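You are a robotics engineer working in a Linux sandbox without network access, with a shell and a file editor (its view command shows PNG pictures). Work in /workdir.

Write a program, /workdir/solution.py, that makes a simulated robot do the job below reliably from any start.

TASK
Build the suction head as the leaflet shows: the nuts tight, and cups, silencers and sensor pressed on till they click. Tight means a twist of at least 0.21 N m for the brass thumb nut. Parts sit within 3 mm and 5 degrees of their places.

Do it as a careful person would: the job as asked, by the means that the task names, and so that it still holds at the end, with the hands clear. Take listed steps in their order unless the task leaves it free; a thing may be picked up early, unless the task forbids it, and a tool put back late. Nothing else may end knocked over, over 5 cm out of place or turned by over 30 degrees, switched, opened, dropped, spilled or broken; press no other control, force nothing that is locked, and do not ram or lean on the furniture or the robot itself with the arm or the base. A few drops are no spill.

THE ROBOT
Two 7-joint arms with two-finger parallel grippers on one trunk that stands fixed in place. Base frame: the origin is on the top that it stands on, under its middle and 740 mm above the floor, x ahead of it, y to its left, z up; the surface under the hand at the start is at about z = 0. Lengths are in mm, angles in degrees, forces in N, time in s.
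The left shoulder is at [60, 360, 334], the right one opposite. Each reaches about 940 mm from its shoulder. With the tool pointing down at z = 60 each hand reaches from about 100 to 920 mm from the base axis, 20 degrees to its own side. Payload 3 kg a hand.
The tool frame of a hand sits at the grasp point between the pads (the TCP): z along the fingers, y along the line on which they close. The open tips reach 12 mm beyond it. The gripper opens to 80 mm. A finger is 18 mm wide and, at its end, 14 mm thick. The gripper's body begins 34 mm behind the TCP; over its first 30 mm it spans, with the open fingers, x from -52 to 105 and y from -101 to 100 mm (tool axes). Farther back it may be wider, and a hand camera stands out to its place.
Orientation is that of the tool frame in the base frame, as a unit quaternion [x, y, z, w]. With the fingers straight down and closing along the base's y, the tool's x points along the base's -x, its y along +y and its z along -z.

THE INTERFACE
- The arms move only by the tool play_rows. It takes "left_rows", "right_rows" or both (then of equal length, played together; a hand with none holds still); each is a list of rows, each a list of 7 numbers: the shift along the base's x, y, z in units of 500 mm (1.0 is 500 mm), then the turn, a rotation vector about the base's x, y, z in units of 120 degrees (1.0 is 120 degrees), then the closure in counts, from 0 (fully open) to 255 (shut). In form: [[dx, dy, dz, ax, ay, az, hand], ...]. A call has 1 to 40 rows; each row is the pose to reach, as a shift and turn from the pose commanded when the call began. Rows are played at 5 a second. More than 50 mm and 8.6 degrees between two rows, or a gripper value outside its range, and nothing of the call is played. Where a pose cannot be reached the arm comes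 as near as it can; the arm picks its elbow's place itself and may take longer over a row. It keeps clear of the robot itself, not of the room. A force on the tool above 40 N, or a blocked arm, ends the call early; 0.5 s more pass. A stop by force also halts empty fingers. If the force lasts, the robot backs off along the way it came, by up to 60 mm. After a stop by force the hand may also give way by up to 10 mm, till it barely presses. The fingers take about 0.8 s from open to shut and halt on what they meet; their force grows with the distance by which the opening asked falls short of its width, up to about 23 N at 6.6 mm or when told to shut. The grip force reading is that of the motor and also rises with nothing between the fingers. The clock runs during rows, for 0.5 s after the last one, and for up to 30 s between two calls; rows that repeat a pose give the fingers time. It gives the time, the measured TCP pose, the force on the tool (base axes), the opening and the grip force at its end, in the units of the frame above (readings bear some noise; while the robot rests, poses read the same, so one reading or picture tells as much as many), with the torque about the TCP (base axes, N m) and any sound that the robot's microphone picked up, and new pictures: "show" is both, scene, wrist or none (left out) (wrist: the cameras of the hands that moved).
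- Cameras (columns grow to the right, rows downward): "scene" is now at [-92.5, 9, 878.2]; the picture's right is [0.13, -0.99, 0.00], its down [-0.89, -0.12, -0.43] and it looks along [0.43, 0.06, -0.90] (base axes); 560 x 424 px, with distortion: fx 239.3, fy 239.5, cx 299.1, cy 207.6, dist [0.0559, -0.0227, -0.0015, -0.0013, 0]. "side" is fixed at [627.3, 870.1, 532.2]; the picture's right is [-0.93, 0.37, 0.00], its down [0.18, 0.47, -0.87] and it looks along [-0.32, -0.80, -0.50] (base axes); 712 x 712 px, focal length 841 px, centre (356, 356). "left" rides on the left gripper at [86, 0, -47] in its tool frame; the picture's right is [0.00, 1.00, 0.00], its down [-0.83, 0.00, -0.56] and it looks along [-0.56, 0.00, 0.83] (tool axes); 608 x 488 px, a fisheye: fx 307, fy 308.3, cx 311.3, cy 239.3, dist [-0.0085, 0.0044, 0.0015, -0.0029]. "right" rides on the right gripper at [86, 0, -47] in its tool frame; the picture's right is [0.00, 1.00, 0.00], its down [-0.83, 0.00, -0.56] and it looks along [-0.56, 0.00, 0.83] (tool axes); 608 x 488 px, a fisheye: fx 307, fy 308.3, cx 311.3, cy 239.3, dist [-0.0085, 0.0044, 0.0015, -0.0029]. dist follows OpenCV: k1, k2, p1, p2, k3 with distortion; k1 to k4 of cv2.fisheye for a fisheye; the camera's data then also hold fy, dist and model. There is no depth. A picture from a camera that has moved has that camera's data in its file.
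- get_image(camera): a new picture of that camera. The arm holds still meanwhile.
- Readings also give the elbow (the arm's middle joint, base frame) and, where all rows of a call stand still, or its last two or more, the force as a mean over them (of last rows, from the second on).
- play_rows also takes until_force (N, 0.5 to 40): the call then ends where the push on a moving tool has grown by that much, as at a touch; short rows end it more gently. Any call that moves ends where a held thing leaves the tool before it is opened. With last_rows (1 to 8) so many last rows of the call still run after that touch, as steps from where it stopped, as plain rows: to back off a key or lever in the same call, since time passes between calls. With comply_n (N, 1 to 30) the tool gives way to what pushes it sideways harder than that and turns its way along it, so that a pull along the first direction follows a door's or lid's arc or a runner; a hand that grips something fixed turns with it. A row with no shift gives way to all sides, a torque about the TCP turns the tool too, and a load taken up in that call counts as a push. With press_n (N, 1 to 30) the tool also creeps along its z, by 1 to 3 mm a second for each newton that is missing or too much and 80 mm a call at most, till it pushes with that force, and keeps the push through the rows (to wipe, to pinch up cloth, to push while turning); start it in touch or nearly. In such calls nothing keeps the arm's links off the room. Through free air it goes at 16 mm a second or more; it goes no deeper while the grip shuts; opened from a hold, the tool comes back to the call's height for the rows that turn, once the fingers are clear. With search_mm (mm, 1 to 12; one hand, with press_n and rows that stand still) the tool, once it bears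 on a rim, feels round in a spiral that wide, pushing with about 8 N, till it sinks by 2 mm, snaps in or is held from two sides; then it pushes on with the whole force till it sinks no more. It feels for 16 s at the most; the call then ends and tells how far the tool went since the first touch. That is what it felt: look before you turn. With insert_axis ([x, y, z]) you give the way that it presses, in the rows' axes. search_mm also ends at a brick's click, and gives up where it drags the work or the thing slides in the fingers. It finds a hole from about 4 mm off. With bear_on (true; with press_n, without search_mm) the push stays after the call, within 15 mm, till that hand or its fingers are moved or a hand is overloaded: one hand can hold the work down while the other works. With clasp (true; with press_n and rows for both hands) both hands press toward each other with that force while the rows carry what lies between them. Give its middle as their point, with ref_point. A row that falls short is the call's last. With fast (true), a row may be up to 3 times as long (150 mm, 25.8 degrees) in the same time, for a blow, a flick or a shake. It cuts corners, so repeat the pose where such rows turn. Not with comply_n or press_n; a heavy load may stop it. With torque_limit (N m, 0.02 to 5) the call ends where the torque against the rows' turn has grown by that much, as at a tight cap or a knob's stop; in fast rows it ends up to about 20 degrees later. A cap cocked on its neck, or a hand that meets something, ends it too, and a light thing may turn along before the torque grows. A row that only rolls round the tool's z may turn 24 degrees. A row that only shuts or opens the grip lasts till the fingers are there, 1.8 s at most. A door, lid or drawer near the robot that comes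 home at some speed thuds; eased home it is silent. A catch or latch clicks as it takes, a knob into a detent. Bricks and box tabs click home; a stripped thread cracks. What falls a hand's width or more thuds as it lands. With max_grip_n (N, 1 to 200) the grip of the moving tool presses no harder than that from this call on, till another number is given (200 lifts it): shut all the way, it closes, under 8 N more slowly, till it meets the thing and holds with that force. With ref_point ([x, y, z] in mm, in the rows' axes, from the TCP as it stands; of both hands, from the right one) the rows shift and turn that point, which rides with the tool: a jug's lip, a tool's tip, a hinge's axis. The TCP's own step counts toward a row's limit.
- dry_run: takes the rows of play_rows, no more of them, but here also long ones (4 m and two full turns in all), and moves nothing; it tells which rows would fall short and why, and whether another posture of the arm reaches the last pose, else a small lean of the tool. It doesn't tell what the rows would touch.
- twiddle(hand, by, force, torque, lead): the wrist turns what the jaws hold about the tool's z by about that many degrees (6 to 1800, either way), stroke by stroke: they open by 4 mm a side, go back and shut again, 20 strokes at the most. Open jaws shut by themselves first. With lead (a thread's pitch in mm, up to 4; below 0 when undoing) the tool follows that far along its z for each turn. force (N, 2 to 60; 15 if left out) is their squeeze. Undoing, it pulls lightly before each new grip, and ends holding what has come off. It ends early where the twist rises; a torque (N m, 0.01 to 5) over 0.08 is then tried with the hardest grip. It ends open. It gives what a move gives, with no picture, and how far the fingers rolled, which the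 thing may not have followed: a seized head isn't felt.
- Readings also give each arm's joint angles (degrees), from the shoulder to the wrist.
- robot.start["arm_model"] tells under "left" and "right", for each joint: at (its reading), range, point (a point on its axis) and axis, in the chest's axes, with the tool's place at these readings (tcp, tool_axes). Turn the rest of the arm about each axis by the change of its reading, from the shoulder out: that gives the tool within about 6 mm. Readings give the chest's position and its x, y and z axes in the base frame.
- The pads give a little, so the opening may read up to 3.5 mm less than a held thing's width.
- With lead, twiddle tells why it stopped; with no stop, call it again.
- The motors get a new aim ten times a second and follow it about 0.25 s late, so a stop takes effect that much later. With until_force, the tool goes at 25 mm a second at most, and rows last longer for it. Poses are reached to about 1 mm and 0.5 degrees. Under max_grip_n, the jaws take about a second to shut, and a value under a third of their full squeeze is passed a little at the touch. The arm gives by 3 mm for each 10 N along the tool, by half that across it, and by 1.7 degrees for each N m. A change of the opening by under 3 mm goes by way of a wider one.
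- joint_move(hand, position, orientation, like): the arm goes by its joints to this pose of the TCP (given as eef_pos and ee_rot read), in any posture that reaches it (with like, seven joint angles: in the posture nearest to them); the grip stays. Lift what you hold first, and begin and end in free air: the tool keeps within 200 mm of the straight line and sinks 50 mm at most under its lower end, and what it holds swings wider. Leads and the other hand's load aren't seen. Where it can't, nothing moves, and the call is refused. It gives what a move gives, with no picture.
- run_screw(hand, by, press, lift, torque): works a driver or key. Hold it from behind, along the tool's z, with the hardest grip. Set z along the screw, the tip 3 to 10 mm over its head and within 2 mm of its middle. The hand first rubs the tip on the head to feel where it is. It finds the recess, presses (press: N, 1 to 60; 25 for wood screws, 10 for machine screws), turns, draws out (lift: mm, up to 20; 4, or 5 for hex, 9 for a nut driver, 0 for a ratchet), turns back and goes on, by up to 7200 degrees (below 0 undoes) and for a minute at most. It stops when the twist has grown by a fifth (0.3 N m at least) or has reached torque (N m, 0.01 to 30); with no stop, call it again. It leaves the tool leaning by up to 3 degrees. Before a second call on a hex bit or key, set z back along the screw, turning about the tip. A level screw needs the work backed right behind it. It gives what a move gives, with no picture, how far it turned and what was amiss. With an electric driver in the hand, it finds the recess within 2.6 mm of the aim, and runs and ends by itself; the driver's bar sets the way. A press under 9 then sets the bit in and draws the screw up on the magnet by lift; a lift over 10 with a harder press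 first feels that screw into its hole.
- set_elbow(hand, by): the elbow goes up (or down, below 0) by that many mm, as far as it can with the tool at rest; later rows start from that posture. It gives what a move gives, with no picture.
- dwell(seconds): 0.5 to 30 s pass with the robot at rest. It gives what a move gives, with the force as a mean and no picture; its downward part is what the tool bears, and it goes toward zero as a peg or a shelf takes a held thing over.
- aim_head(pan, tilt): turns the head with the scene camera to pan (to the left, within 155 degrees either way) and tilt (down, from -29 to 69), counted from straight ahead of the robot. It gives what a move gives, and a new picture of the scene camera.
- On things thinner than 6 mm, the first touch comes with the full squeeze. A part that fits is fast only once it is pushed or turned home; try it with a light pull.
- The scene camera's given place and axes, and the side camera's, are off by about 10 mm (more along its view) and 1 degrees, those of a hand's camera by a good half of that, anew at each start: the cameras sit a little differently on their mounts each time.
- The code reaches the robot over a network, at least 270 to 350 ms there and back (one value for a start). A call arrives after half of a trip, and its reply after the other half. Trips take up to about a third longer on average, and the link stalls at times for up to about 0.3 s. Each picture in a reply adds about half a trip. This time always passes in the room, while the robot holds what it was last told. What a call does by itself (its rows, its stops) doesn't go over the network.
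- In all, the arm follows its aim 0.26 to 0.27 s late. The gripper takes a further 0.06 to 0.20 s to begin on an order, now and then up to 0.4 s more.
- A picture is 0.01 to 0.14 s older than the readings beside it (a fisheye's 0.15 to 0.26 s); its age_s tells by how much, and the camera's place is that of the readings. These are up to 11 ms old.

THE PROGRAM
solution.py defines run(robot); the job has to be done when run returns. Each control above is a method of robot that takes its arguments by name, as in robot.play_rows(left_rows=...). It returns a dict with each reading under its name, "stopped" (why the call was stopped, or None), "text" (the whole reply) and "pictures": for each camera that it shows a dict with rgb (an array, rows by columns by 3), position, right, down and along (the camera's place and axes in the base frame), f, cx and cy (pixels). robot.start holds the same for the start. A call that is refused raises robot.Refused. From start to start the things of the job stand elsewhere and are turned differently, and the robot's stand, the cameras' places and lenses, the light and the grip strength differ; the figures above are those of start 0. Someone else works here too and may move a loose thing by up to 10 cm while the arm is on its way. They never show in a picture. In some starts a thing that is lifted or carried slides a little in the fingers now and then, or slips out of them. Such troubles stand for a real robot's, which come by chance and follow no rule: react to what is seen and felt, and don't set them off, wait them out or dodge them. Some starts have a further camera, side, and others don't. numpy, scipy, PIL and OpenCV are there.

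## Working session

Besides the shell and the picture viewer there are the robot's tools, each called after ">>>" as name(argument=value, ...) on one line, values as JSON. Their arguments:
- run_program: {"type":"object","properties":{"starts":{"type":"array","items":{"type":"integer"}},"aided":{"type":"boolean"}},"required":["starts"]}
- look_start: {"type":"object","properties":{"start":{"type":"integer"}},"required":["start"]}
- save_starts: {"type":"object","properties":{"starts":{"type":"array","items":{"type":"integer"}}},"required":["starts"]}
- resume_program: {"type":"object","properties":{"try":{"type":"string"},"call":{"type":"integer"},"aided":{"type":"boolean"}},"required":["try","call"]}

Start 0 reads:
time_s: 0.0
left_eef_pos: [458.5, 370.5, 326.0]
left_ee_rot: [0.0, 1.0, 0.0, 0.0]
left_ft_force: [0.0, 0.4, -0.6]
left_moment: [0.0, 0.0, 0.0]
left_opening: 79.8
left_finger_force: 0.0
left_joint angles: [-2.3, -25.8, 0.8, 145.9, 0.4, 59.9, -1.8]
left_elbow: [-4.7, 354.0, 653.8]
right_eef_pos: [503.2, -160.9, 340.0]
right_ee_rot: [0.0, 1.0, 0.0, 0.0]
right_ft_force: [-0.5, -0.3, 0.4]
right_moment: [-0.01, 0.0, 0.02]
right_opening: 80.0
right_finger_force: 0.0
right_joint angles: [17.9, -10.9, 6.1, 129.7, 1.3, 61.2, 23.2]
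right_elbow: [74.8, -345.9, 660.4]
chest position: [-0.1, 0.1, 333.9]
chest axes: [[1.0, 0.0, 0.0], [0.0, 1.0, 0.0], [0.0, 0.0, 1.0]]
head pan, tilt: [7.6, 64.3]
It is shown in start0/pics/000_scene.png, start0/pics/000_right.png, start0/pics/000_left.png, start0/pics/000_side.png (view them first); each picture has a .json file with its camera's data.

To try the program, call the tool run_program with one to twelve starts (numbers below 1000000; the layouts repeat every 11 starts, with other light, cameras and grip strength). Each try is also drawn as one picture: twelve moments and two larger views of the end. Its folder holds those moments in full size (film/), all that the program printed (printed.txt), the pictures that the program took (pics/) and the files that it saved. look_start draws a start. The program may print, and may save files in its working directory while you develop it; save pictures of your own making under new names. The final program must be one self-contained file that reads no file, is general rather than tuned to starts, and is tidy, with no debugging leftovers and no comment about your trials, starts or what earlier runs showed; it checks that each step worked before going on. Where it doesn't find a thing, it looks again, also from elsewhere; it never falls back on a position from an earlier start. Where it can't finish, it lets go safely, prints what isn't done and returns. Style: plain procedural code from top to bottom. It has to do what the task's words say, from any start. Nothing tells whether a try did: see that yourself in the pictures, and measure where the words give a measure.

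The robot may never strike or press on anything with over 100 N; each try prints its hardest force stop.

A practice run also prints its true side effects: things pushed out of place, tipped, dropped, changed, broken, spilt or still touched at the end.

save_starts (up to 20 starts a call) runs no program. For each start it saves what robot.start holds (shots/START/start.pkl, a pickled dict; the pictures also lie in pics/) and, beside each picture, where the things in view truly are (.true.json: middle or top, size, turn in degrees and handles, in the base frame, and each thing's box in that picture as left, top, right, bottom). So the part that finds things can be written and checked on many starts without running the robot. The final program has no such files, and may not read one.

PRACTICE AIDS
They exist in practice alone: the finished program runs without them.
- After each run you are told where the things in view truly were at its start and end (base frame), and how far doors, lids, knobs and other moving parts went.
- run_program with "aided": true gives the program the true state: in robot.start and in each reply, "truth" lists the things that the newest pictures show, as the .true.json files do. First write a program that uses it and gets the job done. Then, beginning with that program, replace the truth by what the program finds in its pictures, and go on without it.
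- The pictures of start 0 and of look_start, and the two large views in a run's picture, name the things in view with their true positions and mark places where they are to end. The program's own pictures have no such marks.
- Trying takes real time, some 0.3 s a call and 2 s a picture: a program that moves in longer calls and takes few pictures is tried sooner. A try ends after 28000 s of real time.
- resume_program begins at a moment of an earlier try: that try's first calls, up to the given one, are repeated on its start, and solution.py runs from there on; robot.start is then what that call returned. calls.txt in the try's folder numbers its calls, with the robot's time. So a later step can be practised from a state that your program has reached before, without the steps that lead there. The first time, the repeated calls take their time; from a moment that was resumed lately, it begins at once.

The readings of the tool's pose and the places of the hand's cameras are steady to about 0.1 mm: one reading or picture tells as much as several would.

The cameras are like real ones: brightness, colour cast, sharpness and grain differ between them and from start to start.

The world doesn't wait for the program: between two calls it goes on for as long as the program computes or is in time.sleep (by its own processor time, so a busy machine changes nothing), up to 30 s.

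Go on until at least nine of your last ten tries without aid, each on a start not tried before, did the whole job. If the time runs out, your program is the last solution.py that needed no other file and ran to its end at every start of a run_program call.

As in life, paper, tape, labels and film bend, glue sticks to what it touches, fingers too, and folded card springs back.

```bash
cd /workdir && ls -laR . | head -50 && cat start0/pics/*.json; nproc; free -g; python3 -c "import cv2, scipy, numpy; print(cv2.__version__, scipy.__version__, numpy.__version__)"; pip list 2>/dev/null
```

```text
.:
total 16
drwxr-xr-x  4 agent agent 4096 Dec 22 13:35 .
drwxr-xr-x 22 root  root  4096 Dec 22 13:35 ..
drwxr-xr-x  2 agent agent 4096 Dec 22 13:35 pics
drwxr-xr-x  3 agent agent 4096 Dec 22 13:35 start0

./pics:
total 8
drwxr-xr-x 2 agent agent 4096 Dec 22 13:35 .
drwxr-xr-x 4 agent agent 4096 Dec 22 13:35 ..

./start0:
total 12
drwxr-xr-x 3 agent agent 4096 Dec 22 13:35 .
drwxr-xr-x 4 agent agent 4096 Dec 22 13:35 ..
drwxr-xr-x 2 agent agent 4096 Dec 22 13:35 pics

./start0/pics:
total 1688
drwxr-xr-x 2 agent agent   4096 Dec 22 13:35 .
drwxr-xr-x 3 agent agent   4096 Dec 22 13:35 ..
-rw-r--r-- 1 agent agent    266 Jan  1  1970 000_left.json
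-rw-r--r-- 1 agent agent 367531 Jan  1  1970 000_left.png
-rw-r--r-- 1 agent agent    270 Jan  1  1970 000_right.json
-rw-r--r-- 1 agent agent 353154 Jan  1  1970 000_right.png
-rw-r--r-- 1 agent agent    273 Jan  1  1970 000_scene.json
-rw-r--r-- 1 agent agent 318546 Jan  1  1970 000_scene.png
-rw-r--r-- 1 agent agent    194 Jan  1  1970 000_side.json
-rw-r--r-- 1 agent agent 657256 Jan  1  1970 000_side.png
{"position": [371.5, 370.4, 374.1], "right": [0.0001, 1.0, -0.0002], "down": [0.8264, -0.0, 0.563], "along": [0.563, -0.0002, -0.8264], "f": 307.0, "cx": 311.3, "cy": 239.3, "fy": 308.3, "dist": [-0.0085, 0.0044, 0.0015, -0.0029], "model": "fisheye", "age_s": 0.237}{"position": [417.2, -161.4, 387.5], "right": [-0.0001, 1.0, -0.0003], "down": [0.8264, 0.0002, 0.563], "along": [0.563, -0.0002, -0.8264], "f": 307.0, "cx": 311.3, "cy": 239.3, "fy": 308.3, "dist": [-0.0085, 0.0044, 0.0015, -0.0029], "model": "fisheye", "age_s": 0.228}{"position": [-92.5, 9.0, 878.2], "right": [0.1319, -0.9913, 0.0], "down": [-0.8934, -0.1189, -0.4331], "along": [0.4294, 0.0571, -0.9013], "f": 239.3, "cx": 299.1, "cy": 207.6, "fy": 239.5, "dist": [0.0559, -0.0227, -0.0015, -0.0013, 0], "model": "radial", "age_s": 0.117}{"position": [627.3, 870.1, 532.2], "right": [-0.9295, 0.3687, 0.0], "down": [0.1848, 0.4659, -0.8653], "along": [-0.319, -0.8043, -0.5013], "f": 840.6, "cx": 356.0, "cy": 356.0, "age_s": 0.107}2
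               total        used        free      shared  buff/cache   available
Mem:               3           0           3           0           0           3
Swap:              0           0           0
4.12.0 1.16.1 2.3.5
```

View /workdir/start0/pics/000_scene.png

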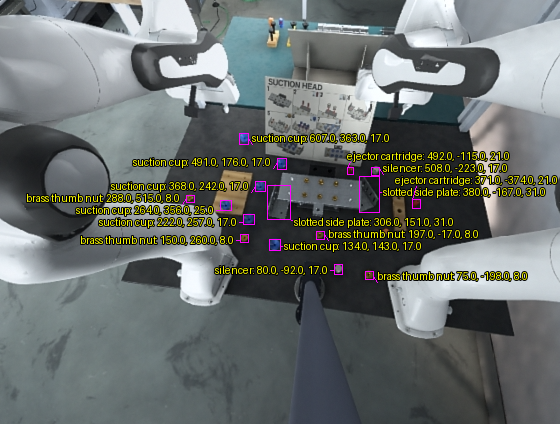

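View /workdir/start0/pics/000_right.png

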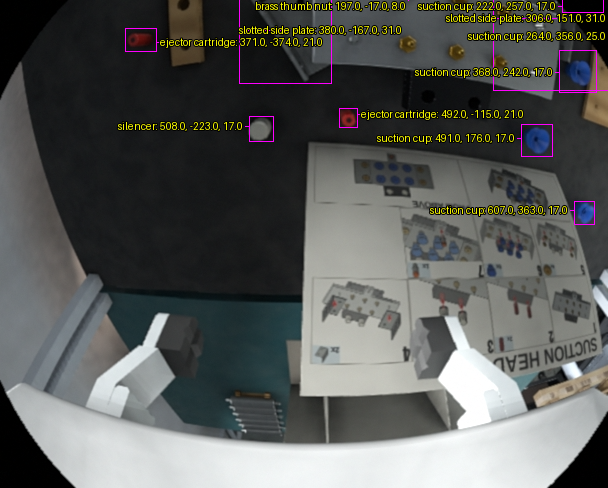

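View /workdir/start0/pics/000_left.png

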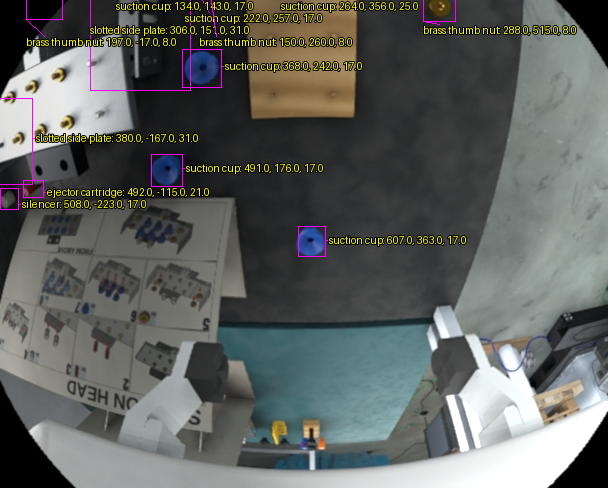

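View /workdir/start0/pics/000_side.png

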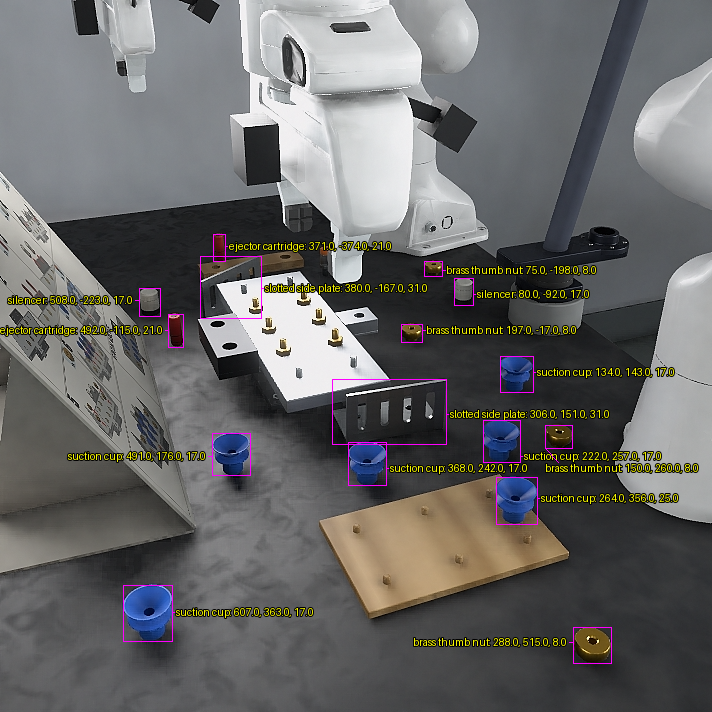

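>>> save_starts(starts=[0,1,2,3,4,5,6,7,8,9,10,11,12,13,14,15,16,17,18,19])

```text
shots/0: start.pkl, pics/000_scene.true.json, pics/000_right.true.json, pics/000_left.true.json, pics/000_side.true.json
shots/1: start.pkl, pics/000_scene.true.json, pics/000_right.true.json, pics/000_left.true.json, pics/000_side.true.json
shots/2: start.pkl, pics/000_scene.true.json, pics/000_right.true.json, pics/000_left.true.json, pics/000_side.true.json
shots/3: start.pkl, pics/000_scene.true.json, pics/000_right.true.json, pics/000_left.true.json, pics/000_side.true.json
shots/4: start.pkl, pics/000_scene.true.json, pics/000_right.true.json, pics/000_left.true.json, pics/000_side.true.json
shots/5: start.pkl, pics/000_scene.true.json, pics/000_right.true.json, pics/000_left.true.json, pics/000_side.true.json
shots/6: start.pkl, pics/000_scene.true.json, pics/000_right.true.json, pics/000_left.true.json, pics/000_side.true.json
shots/7: start.pkl, pics/000_scene.true.json, pics/000_right.true.json, pics/000_left.true.json, pics/000_side.true.json
shots/8: start.pkl, pics/000_scene.true.json, pics/000_right.true.json, pics/000_left.true.json, pics/000_side.true.json
shots/9: start.pkl, pics/000_scene.true.json, pics/000_right.true.json, pics/000_left.true.json, pics/000_side.true.json
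shots/10: start.pkl, pics/000_scene.true.json, pics/000_right.true.json, pics/000_left.true.json, pics/000_side.true.json
shots/11: start.pkl, pics/000_scene.true.json, pics/000_right.true.json, pics/000_left.true.json, pics/000_side.true.json
shots/12: start.pkl, pics/000_scene.true.json, pics/000_right.true.json, pics/000_left.true.json, pics/000_side.true.json
shots/13: start.pkl, pics/000_scene.true.json, pics/000_right.true.json, pics/000_left.true.json, pics/000_side.true.json
shots/14: start.pkl, pics/000_scene.true.json, pics/000_right.true.json, pics/000_left.true.json, pics/000_side.true.json
shots/15: start.pkl, pics/000_scene.true.json, pics/000_right.true.json, pics/000_left.true.json, pics/000_side.true.json
shots/16: start.pkl, pics/000_scene.true.json, pics/000_right.true.json, pics/000_left.true.json, pics/000_side.true.json
shots/17: start.pkl, pics/000_scene.true.json, pics/000_right.true.json, pics/000_left.true.json, pics/000_side.true.json
shots/18: start.pkl, pics/000_scene.true.json, pics/000_right.true.json, pics/000_left.true.json, pics/000_side.true.json
shots/19: start.pkl, pics/000_scene.true.json, pics/000_right.true.json, pics/000_left.true.json, pics/000_side.true.json
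```

```bash
cd /workdir && ls shots/0 shots/0/pics; cat shots/0/pics/000_scene.true.json; echo; cat shots/0/pics/000_side.true.json | head -c 1500; python3 -c "
import pickle
d=pickle.load(open('shots/0/start.pkl','rb'))
for k,v in d.items():
    if k=='pictures':
        for c,p in v.items(): print(c,{a:(b if a!='rgb' else b.shape) for a,b in p.items()})
    else: print(repr(k),v)
"
```

```text
shots/0:
pics
start.pkl

shots/0/pics:
000_left.json
000_left.png
000_left.true.json
000_right.json
000_right.png
000_right.true.json
000_scene.json
000_scene.png
000_scene.true.json
000_side.json
000_side.png
000_side.true.json
{"time_s": 0.0, "things": [{"name": "slotted side plate", "centre": [306.0, 151.0, 31.0], "size": [64.0, 112.0, 62.0], "yaw": 85.0, "tilt": 0, "foot_top_z": [0.0, 62.0], "box": [267, 185, 290, 219]}, {"name": "slotted side plate", "centre": [380.0, -167.0, 31.0], "size": [64.0, 112.0, 62.0], "yaw": -60.0, "tilt": 0, "foot_top_z": [0.0, 62.0], "box": [359, 176, 379, 212]}, {"name": "ejector cartridge", "centre": [371.0, -374.0, 21.0], "size": [16.0, 16.0, 42.0], "yaw": 121.0, "tilt": 0, "foot_top_z": [0.0, 42.0], "box": [412, 199, 420, 208]}, {"name": "ejector cartridge", "centre": [492.0, -115.0, 21.0], "size": [16.0, 16.0, 42.0], "yaw": 164.0, "tilt": 0, "foot_top_z": [0.0, 42.0], "box": [347, 167, 353, 174]}, {"name": "suction cup", "centre": [264.0, 356.0, 25.0], "size": [38.0, 38.0, 33.0], "yaw": 77.0, "tilt": 0, "foot_top_z": [8.0, 41.0], "box": [220, 200, 231, 210]}, {"name": "suction cup", "centre": [222.0, 257.0, 17.0], "size": [38.0, 38.0, 33.0], "yaw": -94.0, "tilt": 0, "foot_top_z": [0.0, 33.0], "box": [243, 214, 254, 224]}, {"name": "suction cup", "centre": [491.0, 176.0, 17.0], "size": [38.0, 38.0, 33.0], "yaw": 90.0, "tilt": 0, "foot_top_z":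 [0.0, 33.0], "box": [277, 158, 286, 169]}, {"name": "suction cup", "centre": [134.0, 143.0, 17.0], "size": [38.0, 38.0, 33.0], "yaw": -128.0, "tilt": 0, "foot_top_z": [0.0, 33.0], "box": [269, 239, 280, 250]}, {"name": "suction cup", "centre": [368.0, 242.0, 17.0], "size": [38.0, 38.0, 33.0], "yaw": 39.0, "tilt": 0, "foot_top_z": [0.0, 33.0], "box": [255, 181, 265, 191]}, {"name": "suction cup", "centre": [607.0, 363.0, 17.0], "size": [38.0, 38.0, 33.0], "yaw": -108.0, "tilt": 0, "foot_top_z": [0.0, 33.0], "box": [239, 133, 248, 144]}, {"name": "brass thumb nut", "centre": [150.0, 260.0, 8.0], "size": [28.0, 28.0, 16.0], "yaw": 168.0, "tilt": 0, "foot_top_z": [0.0, 16.0], "box": [240, 234, 248, 242]}, {"name": "brass thumb nut", "centre": [288.0, 515.0, 8.0], "size": [28.0, 28.0, 16.0], "yaw": 98.0, "tilt": 0, "foot_top_z": [0.0, 16.0], "box": [186, 195, 194, 202]}, {"name": "brass thumb nut", "centre": [197.0, -17.0, 8.0], "size": [28.0, 28.0, 16.0], "yaw": 136.0, "tilt": 0, "foot_top_z": [0.0, 16.0], "box": [316, 231, 324, 239]}, {"name": "brass thumb nut", "centre": [75.0, -198.0, 8.0], "size": [28.0, 28.0, 16.0], "yaw": -28.0, "tilt": 0, "foot_top_z": [0.0, 16.0], "box": [365, 271, 373, 279]}, {"name": "silencer", "centre": [508.0, -223.0, 17.0], "size": [26.0, 26.0, 33.0], "yaw": -20.0, "tilt": 0, "foot_top_z": [0.0, 33.0], "box": [371, 167, 379, 175]}, {"name": "silencer", "centre": [80.0, -92.0, 17.0], "size": [26.0, 26.0, 33.0], "yaw": -144.0, "tilt": 0, "foot_top_z": [0.0, 33.0], "box": [334, 264, 342, 274]}]}
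{"time_s": 0.0, "things": [{"name": "slotted side plate", "centre": [306.0, 151.0, 31.0], "size": [64.0, 112.0, 62.0], "yaw": 85.0, "tilt": 0, "foot_top_z": [0.0, 62.0], "box": [332, 379, 446, 444]}, {"name": "slotted side plate", "centre": [380.0, -167.0, 31.0], "size": [64.0, 112.0, 62.0], "yaw": -60.0, "tilt": 0, "foot_top_z": [0.0, 62.0], "box": [200, 256, 261, 318]}, {"name": "ejector cartridge", "centre": [371.0, -374.0, 21.0], "size": [16.0, 16.0, 42.0], "yaw": 121.0, "tilt": 0, "foot_top_z": [0.0, 42.0], "box": [213, 234, 225, 261]}, {"name": "ejector cartridge", "centre": [492.0, -115.0, 21.0], "size": [16.0, 16.0, 42.0], "yaw": 164.0, "tilt": 0, "foot_top_z": [0.0, 42.0], "box": [168, 314, 183, 347]}, {"name": "suction cup", "centre": [264.0, 356.0, 25.0], "size": [38.0, 38.0, 33.0], "yaw": 77.0, "tilt": 0, "foot_top_z": [8.0, 41.0], "box": [496, 477, 537, 524]}, {"name": "suction cup", "centre": [222.0, 257.0, 17.0], "size": [38.0, 38.0, 33.0], "yaw": -94.0, "tilt": 0, "foot_top_z": [0.0, 33.0], "box": [483, 420, 520, 462]}, {"name": "suction cup", "centre": [491.0, 176.0, 17.0], "size": [38.0, 38.0, 33.0], "yaw": 90.0, "tilt": 0, "foot_top_z": [0.0, 33.0], "box": [212, 433, 250, 475]}, {"name": "suction cup", "centre": [134.0, 143.0, 17.0], "size": [38.0, 38.0, 33.0], "yaw": -128.0, "tilt": 0, "foot_top_z": [0.0, 33.0], "box": [500, 356, 533, 392]}, {"name": "suction cup", "centre": [368.0, 242.0, 17.0], "size": [38.0, 38.0, 33.0], "yaw": 39.0, "tilt": 0, "foot_to'stopped' None
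'text' time_s: 0.0
left_eef_pos: [458.5, 370.5, 326.0]
left_ee_rot: [0.0, 1.0, 0.0, 0.0]
left_ft_force: [0.0, 0.4, -0.6]
left_moment: [0.0, 0.0, 0.0]
left_opening: 79.8
left_finger_force: 0.0
left_joint angles: [-2.3, -25.8, 0.8, 145.9, 0.4, 59.9, -1.8]
left_elbow: [-4.7, 354.0, 653.8]
right_eef_pos: [503.2, -160.9, 340.0]
right_ee_rot: [0.0, 1.0, 0.0, 0.0]
right_ft_force: [-0.5, -0.3, 0.4]
right_moment: [-0.01, 0.0, 0.02]
right_opening: 80.0
right_finger_force: 0.0
right_joint angles: [17.9, -10.9, 6.1, 129.7, 1.3, 61.2, 23.2]
right_elbow: [74.8, -345.9, 660.4]
chest position: [-0.1, 0.1, 333.9]
chest axes: [[1.0, 0.0, 0.0], [0.0, 1.0, 0.0], [0.0, 0.0, 1.0]]
head pan, tilt: [7.6, 64.3]
'time_s' 0.0
'left_eef_pos' [458.5, 370.5, 326.0]
'left_ee_rot' [0.0, 1.0, 0.0, 0.0]
'left_ft_force' [0.0, 0.4, -0.6]
'left_moment' [0.0, 0.0, 0.0]
'left_opening' 79.8
'left_finger_force' 0.0
'left_joint angles' [-2.3, -25.8, 0.8, 145.9, 0.4, 59.9, -1.8]
'left_elbow' [-4.7, 354.0, 653.8]
'right_eef_pos' [503.2, -160.9, 340.0]
'right_ee_rot' [0.0, 1.0, 0.0, 0.0]
'right_ft_force' [-0.5, -0.3, 0.4]
'right_moment' [-0.01, 0.0, 0.02]
'right_opening' 80.0
'right_finger_force' 0.0
'right_joint angles' [17.9, -10.9, 6.1, 129.7, 1.3, 61.2, 23.2]
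'right_elbow' [74.8, -345.9, 660.4]
'chest position' [-0.1, 0.1, 333.9]
'chest axes' [[1.0, 0.0, 0.0], [0.0, 1.0, 0.0], [0.0, 0.0, 1.0]]
'head pan, tilt' [7.6, 64.3]
scene {'position': array([-92.5,   9. , 878.2]), 'right': array([ 0.1319, -0.9913,  0.    ]), 'down': array([-0.8934, -0.1189, -0.4331]), 'along': array([ 0.4294,  0.0571, -0.9013]), 'f': 239.3, 'cx': 299.1, 'cy': 207.6, 'fy': 239.5, 'dist': array([ 0.0559, -0.0227, -0.0015, -0.0013,  0.    ]), 'model': 'radial', 'age_s': 0.117, 'rgb': (424, 560, 3)}
right {'position': array([ 417.2, -161.4,  387.5]), 'right': array([-1.e-04,  1.e+00, -3.e-04]), 'down': array([8.264e-01, 2.000e-04, 5.630e-01]), 'along': array([ 5.630e-01, -2.000e-04, -8.264e-01]), 'f': 307.0, 'cx': 311.3, 'cy': 239.3, 'fy': 308.3, 'dist': array([-0.0085,  0.0044,  0.0015, -0.0029]), 'model': 'fisheye', 'age_s': 0.228, 'rgb': (488, 608, 3)}
left {'position': array([371.5, 370.4, 374.1]), 'right': array([ 1.e-04,  1.e+00, -2.e-04]), 'down': array([ 0.8264, -0.    ,  0.563 ]), 'along': array([ 5.630e-01, -2.000e-04, -8.264e-01]), 'f': 307.0, 'cx': 311.3, 'cy': 239.3, 'fy': 308.3, 'dist': array([-0.0085,  0.0044,  0.0015, -0.0029]), 'model': 'fisheye', 'age_s': 0.237, 'rgb': (488, 608, 3)}
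side {'position': array([627.3, 870.1, 532.2]), 'right': array([-0.9295,  0.3687,  0.    ]), 'down': array([ 0.1848,  0.4659, -0.8653]), 'along': array([-0.319 , -0.8043, -0.5013]), 'f': 840.6, 'cx': 356.0, 'cy': 356.0, 'age_s': 0.107, 'rgb': (712, 712, 3)}
'arm_model' {'left': {'at': [-2.35, -25.78, 0.77, 145.9, 0.39, 59.88, -1.84], 'range': [[-164.0, 164.0], [-99.0, 99.0], [-164.0, 164.0], [6.0, 174.0], [-164.0, 164.0], [-33.0, 179.0], [-209.0, 119.0]], 'point': [[60.0, 360.0, 0.0], [60.0, 360.0, 0.0], [-77.3, 354.4, 284.6], [-3.1, 356.3, 320.5], [370.3, 367.8, 199.1], [370.3, 367.8, 199.1], [458.3, 370.6, 92.1]], 'axis': [[0.0, 0.0, -1.0], [-0.0409, 0.9992, 0.0], [0.4346, 0.0178, -0.9005], [-0.0288, 0.9996, 0.0059], [-0.8645, -0.0279, 0.5018], [-0.0322, 0.9995, 0.0], [0.0, 0.0, 1.0]], 'slides': [False, False, False, False, False, False, False], 'tcp': [458.3, 370.6, -7.9], 'tool_axes': [[-1.0, 0.0, 0.0], [0.0, 1.0, 0.0], [0.0, 0.0, -1.0]]}, 'right': {'at': [17.86, -10.9, 6.06, 129.65, 1.31, 61.19, 23.18], 'range': [[-164.0, 164.0], [-99.0, 99.0], [-164.0, 164.0], [6.0, 174.0], [-164.0, 164.0], [-33.0, 179.0], [-209.0, 119.0]], 'point': [[60.0, -360.0, 0.0], [60.0, -360.0, 0.0], [3.1, -378.3, 310.3], [77.1, -345.3, 325.8], [422.3, -195.5, 213.1], [422.3, -195.5, 213.1], [503.2, -160.9, 106.1]], 'axis': [[0.0, 0.0, 1.0], [-0.3066, 0.9518, 0.0], [-0.18, -0.058, 0.982], [-0.4036, 0.9147, -0.02], [0.8055, 0.3449, -0.4818], [-0.3936, 0.9193, 0.0], [0.0, 0.0, -1.0]], 'slides': [False, False, False, False, False, False, False], 'tcp': [503.2, -160.9, 6.1], 'tool_axes': [[-1.0, 0.0, 0.0], [0.0, 1.0, 0.0], [0.0, 0.0, -1.0]]}}
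```

```bash
cd /workdir && python3 -c "
import json,glob,pickle
for s in range(20):
    d=pickle.load(open(f'shots/{s}/start.pkl','rb'))
    print('START',s,list(d['pictures']),d['left_eef_pos'],d['right_eef_pos'],d['head pan, tilt'],d['chest position'], d['pictures']['scene']['position'], d['pictures']['scene']['rgb'].shape, d['pictures']['scene']['f'], d['pictures']['left']['rgb'].shape,d['pictures']['left']['f'],d['pictures']['left'].get('model'))
    seen={}
    for f in glob.glob(f'shots/{s}/pics/*.true.json'):
        for t in json.load(open(f))['things']:
            seen[(t['name'],tuple(t['centre']))]=t
    if s<12:
      for k in sorted(seen):
        t=seen[k]; print('   ',t['name'],t['centre'],t['size'] if s==1 or 'sens' in t['name'] else '',t['yaw'],t['tilt'], {a:b for a,b in t.items() if a not in ('name','centre','size','yaw','tilt','box','foot_top_z')} or '')
"
```

```text
START 0 ['scene', 'right', 'left', 'side'] [458.5, 370.5, 326.0] [503.2, -160.9, 340.0] [7.6, 64.3] [-0.1, 0.1, 333.9] [-92.5   9.  878.2] (424, 560, 3) 239.3 (488, 608, 3) 307.0 fisheye
    brass thumb nut [75.0, -198.0, 8.0]  -28.0 0 
    brass thumb nut [150.0, 260.0, 8.0]  168.0 0 
    brass thumb nut [197.0, -17.0, 8.0]  136.0 0 
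    brass thumb nut [288.0, 515.0, 8.0]  98.0 0 
    ejector cartridge [371.0, -374.0, 21.0]  121.0 0 
    ejector cartridge [492.0, -115.0, 21.0]  164.0 0 
    silencer [80.0, -92.0, 17.0]  -144.0 0 
    silencer [508.0, -223.0, 17.0]  -20.0 0 
    slotted side plate [306.0, 151.0, 31.0]  85.0 0 
    slotted side plate [380.0, -167.0, 31.0]  -60.0 0 
    suction cup [134.0, 143.0, 17.0]  -128.0 0 
    suction cup [222.0, 257.0, 17.0]  -94.0 0 
    suction cup [264.0, 356.0, 25.0]  77.0 0 
    suction cup [368.0, 242.0, 17.0]  39.0 0 
    suction cup [491.0, 176.0, 17.0]  90.0 0 
    suction cup [607.0, 363.0, 17.0]  -108.0 0 Traceback (most recent call last):
  File "<string>", line 5, in <module>
    print('START',s,list(d['pictures']),d['left_eef_pos'],d['right_eef_pos'],d['head pan, tilt'],d['chest position'], d['pictures']['scene']['position'], d['pictures']['scene']['rgb'].shape, d['pictures']['scene']['f'], d['pictures']['left']['rgb'].shape,d['pictures']['left']['f'],d['pictures']['left'].get('model'))
                                                                             ~^^^^^^^^^^^^^^^^^^
KeyError: 'head pan, tilt'
```

```bash
cd /workdir && python3 -c "
import json,glob,pickle
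for s in range(20):
    d=pickle.load(open(f'shots/{s}/start.pkl','rb'))
    print('START',s,list(d['pictures']),d['left_eef_pos'],d['right_eef_pos'],d.get('head pan, tilt'),d.get('chest position'), d['pictures']['scene']['position'], d['pictures']['scene']['rgb'].shape, d['pictures']['scene']['f'], d['pictures']['left']['rgb'].shape,d['pictures']['left']['f'],d['pictures']['left'].get('model'))
    if s==1: print(d['text'])
    seen={}
    for f in glob.glob(f'shots/{s}/pics/*.true.json'):
        for t in json.load(open(f))['things']:
            seen[(t['name'],tuple(t['centre']))]=t
    if 0<s<13:
      names=sorted(set(k[0] for k in seen))
      for n in names:
        print('   ',n,[ (tuple(int(x) for x in seen[k]['centre']),int(seen[k]['yaw']))+((seen[k]['tilt'],) if seen[k]['tilt'] else ()) for k in sorted(seen) if k[0]==n], [seen[k]['size'] for k in seen if k[0]==n][0])
"
```

```text
START 0 ['scene', 'right', 'left', 'side'] [458.5, 370.5, 326.0] [503.2, -160.9, 340.0] [7.6, 64.3] [-0.1, 0.1, 333.9] [-92.5   9.  878.2] (424, 560, 3) 239.3 (488, 608, 3) 307.0 fisheye
START 1 ['scene', 'right', 'left', 'side'] [383.4, 551.3, 326.4] [617.6, 1.8, 286.9] None [0.2, 0.0, 334.0] [1029.6  571.   727.7] (424, 560, 3) 424.1 (488, 608, 3) 307.0 fisheye
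time_s: 0.0
left_eef_pos: [383.4, 551.3, 326.4]
left_ee_rot: [0.0, 1.0, 0.0, 0.0]
left_ft_force: [-0.4, 0.1, 0.0]
left_moment: [0.01, -0.02, 0.0]
left_opening: 80.3
left_finger_force: 0.1
left_joint angles: [-33.2, -30.2, 2.4, 149.4, 1.4, 60.8, -31.8]
left_elbow: [-12.9, 309.1, 647.9]
right_eef_pos: [617.6, 1.8, 286.9]
right_ee_rot: [0.0, 1.0, 0.0, 0.0]
right_ft_force: [-0.3, -0.1, -0.3]
right_moment: [-0.03, 0.02, 0.01]
right_opening: 80.3
right_finger_force: 0.0
right_joint angles: [28.4, 22.6, 5.3, 94.5, -2.3, 63.1, 34.4]
right_elbow: [229.2, -260.3, 593.3]
chest position: [0.2, 0.0, 334.0]
chest axes: [[1.0, -0.0002, 0.0], [0.0002, 1.0, 0.0], [0.0, 0.0, 1.0]]
    brass thumb nut [((172, 19, 8), 5), ((177, 440, 8), -147), ((313, 411, 8), -80), ((420, 21, 8), 35)] [28.0, 28.0, 16.0]
    ejector cartridge [((265, -214, 21), -95), ((268, -2, 21), 46)] [16.0, 16.0, 42.0]
    silencer [((152, -160, 17), 6), ((179, -28, 17), -166)] [26.0, 26.0, 33.0]
    slotted side plate [((213, 125, 31), 147), ((503, 379, 31), -17)] [64.0, 112.0, 62.0]
    suction cup [((84, 572, 17), -162), ((171, 233, 17), 31), ((200, 320, 17), -45), ((334, 733, 17), 172), ((510, 506, 17), -77), ((559, 620, 17), -112)] [38.0, 38.0, 33.0]
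START 2 ['scene', 'right', 'left', 'side'] [504.3, 248.1, 358.5] [505.4, -200.8, 304.0] None [-0.2, -0.1, 334.0] [238.1 765.7 901.8] (424, 560, 3) 425.2 (488, 608, 3) 307.0 fisheye
    brass thumb nut [((118, 87, 8), 159), ((133, 33, 8), 15), ((278, -438, 8), 52), ((357, -390, 8), -105)] [28.0, 28.0, 16.0]
    ejector cartridge [((188, -113, 21), 20), ((270, -338, 21), -120)] [16.0, 16.0, 42.0]
    silencer [((44, -200, 17), -119), ((446, -234, 17), 111)] [26.0, 26.0, 33.0]
    slotted side plate [((176, 184, 31), -84), ((332, -122, 31), -76)] [64.0, 112.0, 62.0]
    suction cup [((40, 229, 17), -59), ((184, 337, 15), -80, 70), ((292, 563, 17), 39), ((348, 417, 25), 142), ((461, 475, 17), 98), ((523, 440, 17), -155)] [38.0, 38.0, 33.0]
START 3 ['scene', 'right', 'left', 'side'] [620.4, 176.3, 376.4] [564.7, -327.1, 313.9] None [-0.1, 0.0, 334.0] [ 330.6 -813.8  668.7] (424, 560, 3) 464.6 (488, 608, 3) 307.0 fisheye
    brass thumb nut [((134, -206, 8), 102), ((163, 440, 8), -12), ((214, -90, 8), -123), ((527, 320, 8), -108)] [28.0, 28.0, 16.0]
    ejector cartridge [((251, -232, 21), 3), ((495, -329, 21), 132)] [16.0, 16.0, 42.0]
    silencer [((254, -171, 17), -43), ((492, -400, 17), -90)] [26.0, 26.0, 33.0]
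    slotted side plate [((172, 25, 31), -3), ((467, -173, 31), -24)] [64.0, 112.0, 62.0]
    suction cup [((91, 224, 17), -178), ((217, 250, 17), 30), ((306, 233, 17), -24), ((413, 219, 17), 139), ((476, 140, 17), 50), ((482, 387, 17), -34)] [38.0, 38.0, 33.0]
START 4 ['scene', 'right', 'left', 'side'] [503.2, 423.3, 345.9] [612.6, -4.0, 272.2] None [0.1, 0.1, 333.8] [124.  971.3 683.5] (424, 560, 3) 416.8 (488, 608, 3) 307.0 fisheye
    brass thumb nut [((77, 150, 8), -49), ((207, -79, 8), 105), ((485, 140, 8), 167), ((511, 31, 8), 30)] [28.0, 28.0, 16.0]
    ejector cartridge [((335, -394, 21), -63), ((399, -296, 21), 42)] [16.0, 16.0, 42.0]
    silencer [((174, -181, 17), -39), ((296, -95, 17), 79)] [26.0, 26.0, 33.0]
    slotted side plate [((171, 73, 31), -19), ((406, -126, 31), -86)] [64.0, 112.0, 62.0]
    suction cup [((238, 225, 17), -180), ((301, 604, 17), 59), ((302, 361, 17), -160), ((390, 596, 17), 77), ((466, 271, 17), -50), ((494, 357, 17), -162)] [38.0, 38.0, 33.0]
START 5 ['scene', 'right', 'left', 'side'] [639.1, 219.9, 288.1] [532.8, -327.5, 349.2] None [0.1, -0.0, 334.0] [ 250.4 -804.9  697.1] (424, 560, 3) 448.5 (488, 608, 3) 307.0 fisheye
    brass thumb nut [((150, 74, 8), 40), ((212, -324, 8), -91), ((452, 494, 8), -80), ((518, -40, 8), 59)] [28.0, 28.0, 16.0]
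    ejector cartridge [((151, -109, 21), -49), ((225, -29, 21), -58)] [16.0, 16.0, 42.0]
    silencer [((167, -423, 17), 134), ((263, -435, 17), -78)] [26.0, 26.0, 33.0]
    slotted side plate [((337, -164, 31), -104), ((516, 223, 31), 78)] [64.0, 112.0, 62.0]
    suction cup [((175, 183, 17), 41), ((201, 405, 17), -17), ((284, 225, 17), 176), ((286, 487, 17), -65), ((505, 308, 17), 30), ((516, 73, 17), 57)] [38.0, 38.0, 33.0]
START 6 ['scene', 'right', 'left', 'side'] [623.1, 39.3, 368.6] [426.4, -375.6, 331.1] [-7.5, 68.5] [0.0, 0.1, 333.9] [-98.7  -8.1 873.4] (424, 560, 3) 293.6 (488, 608, 3) 307.0 fisheye
    brass thumb nut [((159, -35, 8), -106), ((243, 128, 8), 26), ((249, -547, 8), -112), ((490, -390, 8), 33)] [28.0, 28.0, 16.0]
    ejector cartridge [((172, -86, 21), -26), ((232, -267, 21), -36)] [16.0, 16.0, 42.0]
    silencer [((207, -335, 17), 101), ((372, -477, 17), -44)] [26.0, 26.0, 33.0]
    slotted side plate [((397, 105, 31), 78), ((398, -296, 31), 164)] [64.0, 112.0, 62.0]
    suction cup [((30, 223, 17), -163), ((115, 51, 17), 162), ((215, 384, 17), -159), ((355, 196, 25), 75), ((443, 237, 17), 88), ((451, -45, 17), 175)] [38.0, 38.0, 33.0]
START 7 ['scene', 'right', 'left', 'side'] [529.0, 236.6, 329.9] [694.4, -360.0, 329.7] None [0.0, -0.1, 334.0] [1069.7    9.7  845. ] (424, 560, 3) 443.6 (488, 608, 3) 307.0 fisheye
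    brass thumb nut [((138, 5, 8), 9), ((208, -436, 8), -83), ((220, 16, 8), -89), ((266, 485, 8), -82)] [28.0, 28.0, 16.0]
    ejector cartridge [((261, -119, 21), -35), ((534, -371, 21), 15)] [16.0, 16.0, 42.0]
    silencer [((268, -173, 17), -76), ((448, -133, 17), 63)] [26.0, 26.0, 33.0]
    slotted side plate [((126, -227, 31), 18), ((370, 131, 31), 89)] [64.0, 112.0, 62.0]
    suction cup [((64, 238, 17), -77), ((192, 102, 17), 67), ((358, 479, 17), -137), ((436, 237, 17), 158), ((473, 173, 17), 16), ((574, 286, 17), 55)] [38.0, 38.0, 33.0]
START 8 ['scene', 'right', 'left', 'side'] [511.3, 200.8, 320.3] [522.2, -225.5, 369.5] None [0.1, -0.0, 333.9] [  43.6 -817.5  870.4] (424, 560, 3) 411.6 (488, 608, 3) 307.0 fisheye
    brass thumb nut [((125, -157, 8), 18), ((174, -19, 8), 123), ((234, 17, 8), -151), ((479, 16, 8), 19)] [28.0, 28.0, 16.0]
    ejector cartridge [((174, -548, 21), -1), ((188, -135, 21), 173)] [16.0, 16.0, 42.0]
    silencer [((451, -548, 17), 51), ((475, -400, 17), -105)] [26.0, 26.0, 33.0]
    slotted side plate [((443, 113, 31), -67), ((517, -305, 31), 178)] [64.0, 112.0, 62.0]
    suction cup [((190, 195, 17), -112), ((246, 92, 17), 33), ((266, 333, 15), 7, 71), ((388, 383, 17), -31), ((558, 354, 17), -99), ((601, 232, 17), 163)] [38.0, 38.0, 33.0]
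START 9 ['scene', 'right', 'left', 'side'] [554.8, 74.6, 343.8] [429.9, -418.8, 306.3] None [-0.0, 0.0, 333.9] [478.5 627.2 847.4] (424, 560, 3) 454.0 (488, 608, 3) 307.0 fisheye
    brass thumb nut [((145, 206, 8), -1), ((202, -91, 8), 40), ((222, 96, 8), 173), ((301, -498, 8), -93)] [28.0, 28.0, 16.0]
    ejector cartridge [((295, -182, 21), -108), ((476, -209, 21), 164)] [16.0, 16.0, 42.0]
    silencer [((114, -240, 17), -60), ((477, -524, 17), -178)] [26.0, 26.0, 33.0]
    slotted side plate [((303, -294, 31), -77), ((370, 111, 31), 57)] [64.0, 112.0, 62.0]
    suction cup [((189, 266, 17), -171), ((196, -17, 17), -173), ((260, -17, 17), 5), ((408, 381, 17), 124), ((504, 160, 17), 26), ((593, 304, 17), 165)] [38.0, 38.0, 33.0]
START 10 ['scene', 'right', 'left', 'side'] [613.6, 15.1, 343.1] [354.0, -506.3, 276.8] None [-0.2, 0.0, 333.9] [ 849.8 -606.4  834.6] (424, 560, 3) 439.3 (488, 608, 3) 307.0 fisheye
    brass thumb nut [((214, -406, 8), -157), ((243, -144, 8), -134), ((314, -606, 8), 145), ((356, 274, 8), 34)] [28.0, 28.0, 16.0]
    ejector cartridge [((144, -535, 21), 36), ((499, -270, 21), -105)] [16.0, 16.0, 42.0]
    silencer [((121, -489, 17), 111), ((446, -599, 17), -90)] [26.0, 26.0, 33.0]
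    slotted side plate [((401, -406, 31), 95), ((473, -14, 31), 17)] [64.0, 112.0, 62.0]
    suction cup [((77, 47, 17), 103), ((117, -18, 17), -73), ((249, 244, 16), -161, 66), ((323, 66, 15), 164, 69), ((512, 209, 17), -42), ((518, 94, 17), -125)] [38.0, 38.0, 33.0]
START 11 ['scene', 'right', 'left', 'side'] [521.7, 320.8, 316.4] [512.2, -118.8, 372.9] None [-0.0, 0.1, 333.9] [250.2 673.  905. ] (424, 560, 3) 381.5 (488, 608, 3) 307.0 fisheye
    brass thumb nut [((75, -198, 8), -28), ((150, 260, 8), 168), ((197, -17, 8), 136), ((288, 515, 8), 98)] [28.0, 28.0, 16.0]
    ejector cartridge [((371, -374, 21), 121), ((492, -115, 21), 164)] [16.0, 16.0, 42.0]
    silencer [((80, -92, 17), -144), ((508, -223, 17), -20)] [26.0, 26.0, 33.0]
    slotted side plate [((306, 151, 31), 85), ((380, -167, 31), -60)] [64.0, 112.0, 62.0]
    suction cup [((134, 143, 17), -128), ((222, 257, 17), -94), ((264, 356, 25), 77), ((368, 242, 17), 39), ((491, 176, 17), 90), ((607, 363, 17), -108)] [38.0, 38.0, 33.0]
START 12 ['scene', 'right', 'left', 'side'] [444.1, 503.9, 347.1] [532.0, 70.5, 281.7] None [-0.2, -0.1, 334.0] [1310.1  657.7  905.6] (424, 560, 3) 583.9 (488, 608, 3) 307.0 fisheye
    brass thumb nut [((172, 20, 8), 5), ((177, 440, 8), -147), ((313, 411, 8), -80), ((420, 21, 8), 35)] [28.0, 28.0, 16.0]
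    ejector cartridge [((266, -214, 21), -95), ((268, -2, 21), 46)] [16.0, 16.0, 42.0]
    silencer [((152, -160, 17), 6), ((179, -28, 17), -166)] [26.0, 26.0, 33.0]
    slotted side plate [((213, 125, 31), 147), ((503, 379, 31), -17)] [64.0, 112.0, 62.0]
    suction cup [((84, 572, 17), -162), ((171, 233, 17), 31), ((200, 320, 17), -45), ((334, 733, 17), 172), ((510, 506, 17), -77), ((559, 620, 17), -112)] [38.0, 38.0, 33.0]
START 13 ['scene', 'right', 'left', 'side'] [643.8, 272.0, 334.3] [472.4, -218.2, 277.8] None [0.1, 0.0, 334.1] [564.7 746.5 861.1] (424, 560, 3) 494.4 (488, 608, 3) 307.0 fisheye
START 14 ['scene', 'right', 'left', 'side'] [603.4, 91.3, 313.4] [555.7, -360.2, 298.5] [7.4, 64.6] [-0.0, 0.1, 333.9] [-93.    8.7 877.7] (424, 560, 3) 271.0 (488, 608, 3) 307.0 fisheye
START 15 ['scene', 'right', 'left', 'side'] [418.2, 371.9, 355.6] [553.6, 20.0, 271.6] None [-0.0, 0.1, 334.1] [104.5 919.4 753.1] (424, 560, 3) 402.1 (488, 608, 3) 307.0 fisheye
START 16 ['scene', 'right', 'left', 'side'] [523.4, 140.7, 281.9] [526.5, -224.5, 339.5] None [0.0, 0.2, 333.8] [ 256.7 1074.2 1027.8] (424, 560, 3) 583.9 (488, 608, 3) 307.0 fisheye
START 17 ['scene', 'right', 'left', 'side'] [484.0, 33.8, 335.0] [520.2, -448.6, 320.6] [-3.7, 68.6] [-0.1, -0.0, 334.1] [-98.5  -3.9 873.2] (424, 560, 3) 230.0 (488, 608, 3) 307.0 fisheye
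START 18 ['scene', 'right', 'left', 'side'] [540.5, 349.8, 367.9] [694.5, -359.7, 240.8] None [-0.0, 0.1, 333.9] [ 847.8 -227.5  975.2] (424, 560, 3) 479.4 (488, 608, 3) 307.0 fisheye
START 19 ['scene', 'right', 'left', 'side'] [582.5, 216.5, 345.5] [568.8, -345.7, 286.0] None [-0.1, -0.1, 334.0] [182.4 811.6 697.4] (424, 560, 3) 471.3 (488, 608, 3) 307.0 fisheye
```

```bash
cd /workdir && mkdir -p v && python3 -c "
import cv2,numpy as np
ims=[cv2.imread(f'shots/{s}/pics/000_scene.png') for s in range(12)]
for s,i in enumerate(ims): cv2.putText(i,str(s),(5,25),0,0.8,(0,255,255),2)
cv2.imwrite('v/scenes.png',np.vstack([np.hstack(ims[i:i+3]) for i in range(0,12,3)]))
ims=[cv2.imread(f'shots/{s}/pics/000_side.png') for s in range(12)]
for s,i in enumerate(ims): cv2.putText(i,str(s),(5,25),0,0.8,(0,255,255),2)
cv2.imwrite('v/sides1.png',np.vstack([np.hstack(ims[i:i+2]) for i in range(1,5,2)]))
cv2.imwrite('v/sides2.png',np.vstack([np.hstack(ims[i:i+3]) for i in range(5,11,3)]))
"
```

```text
(no output)
```

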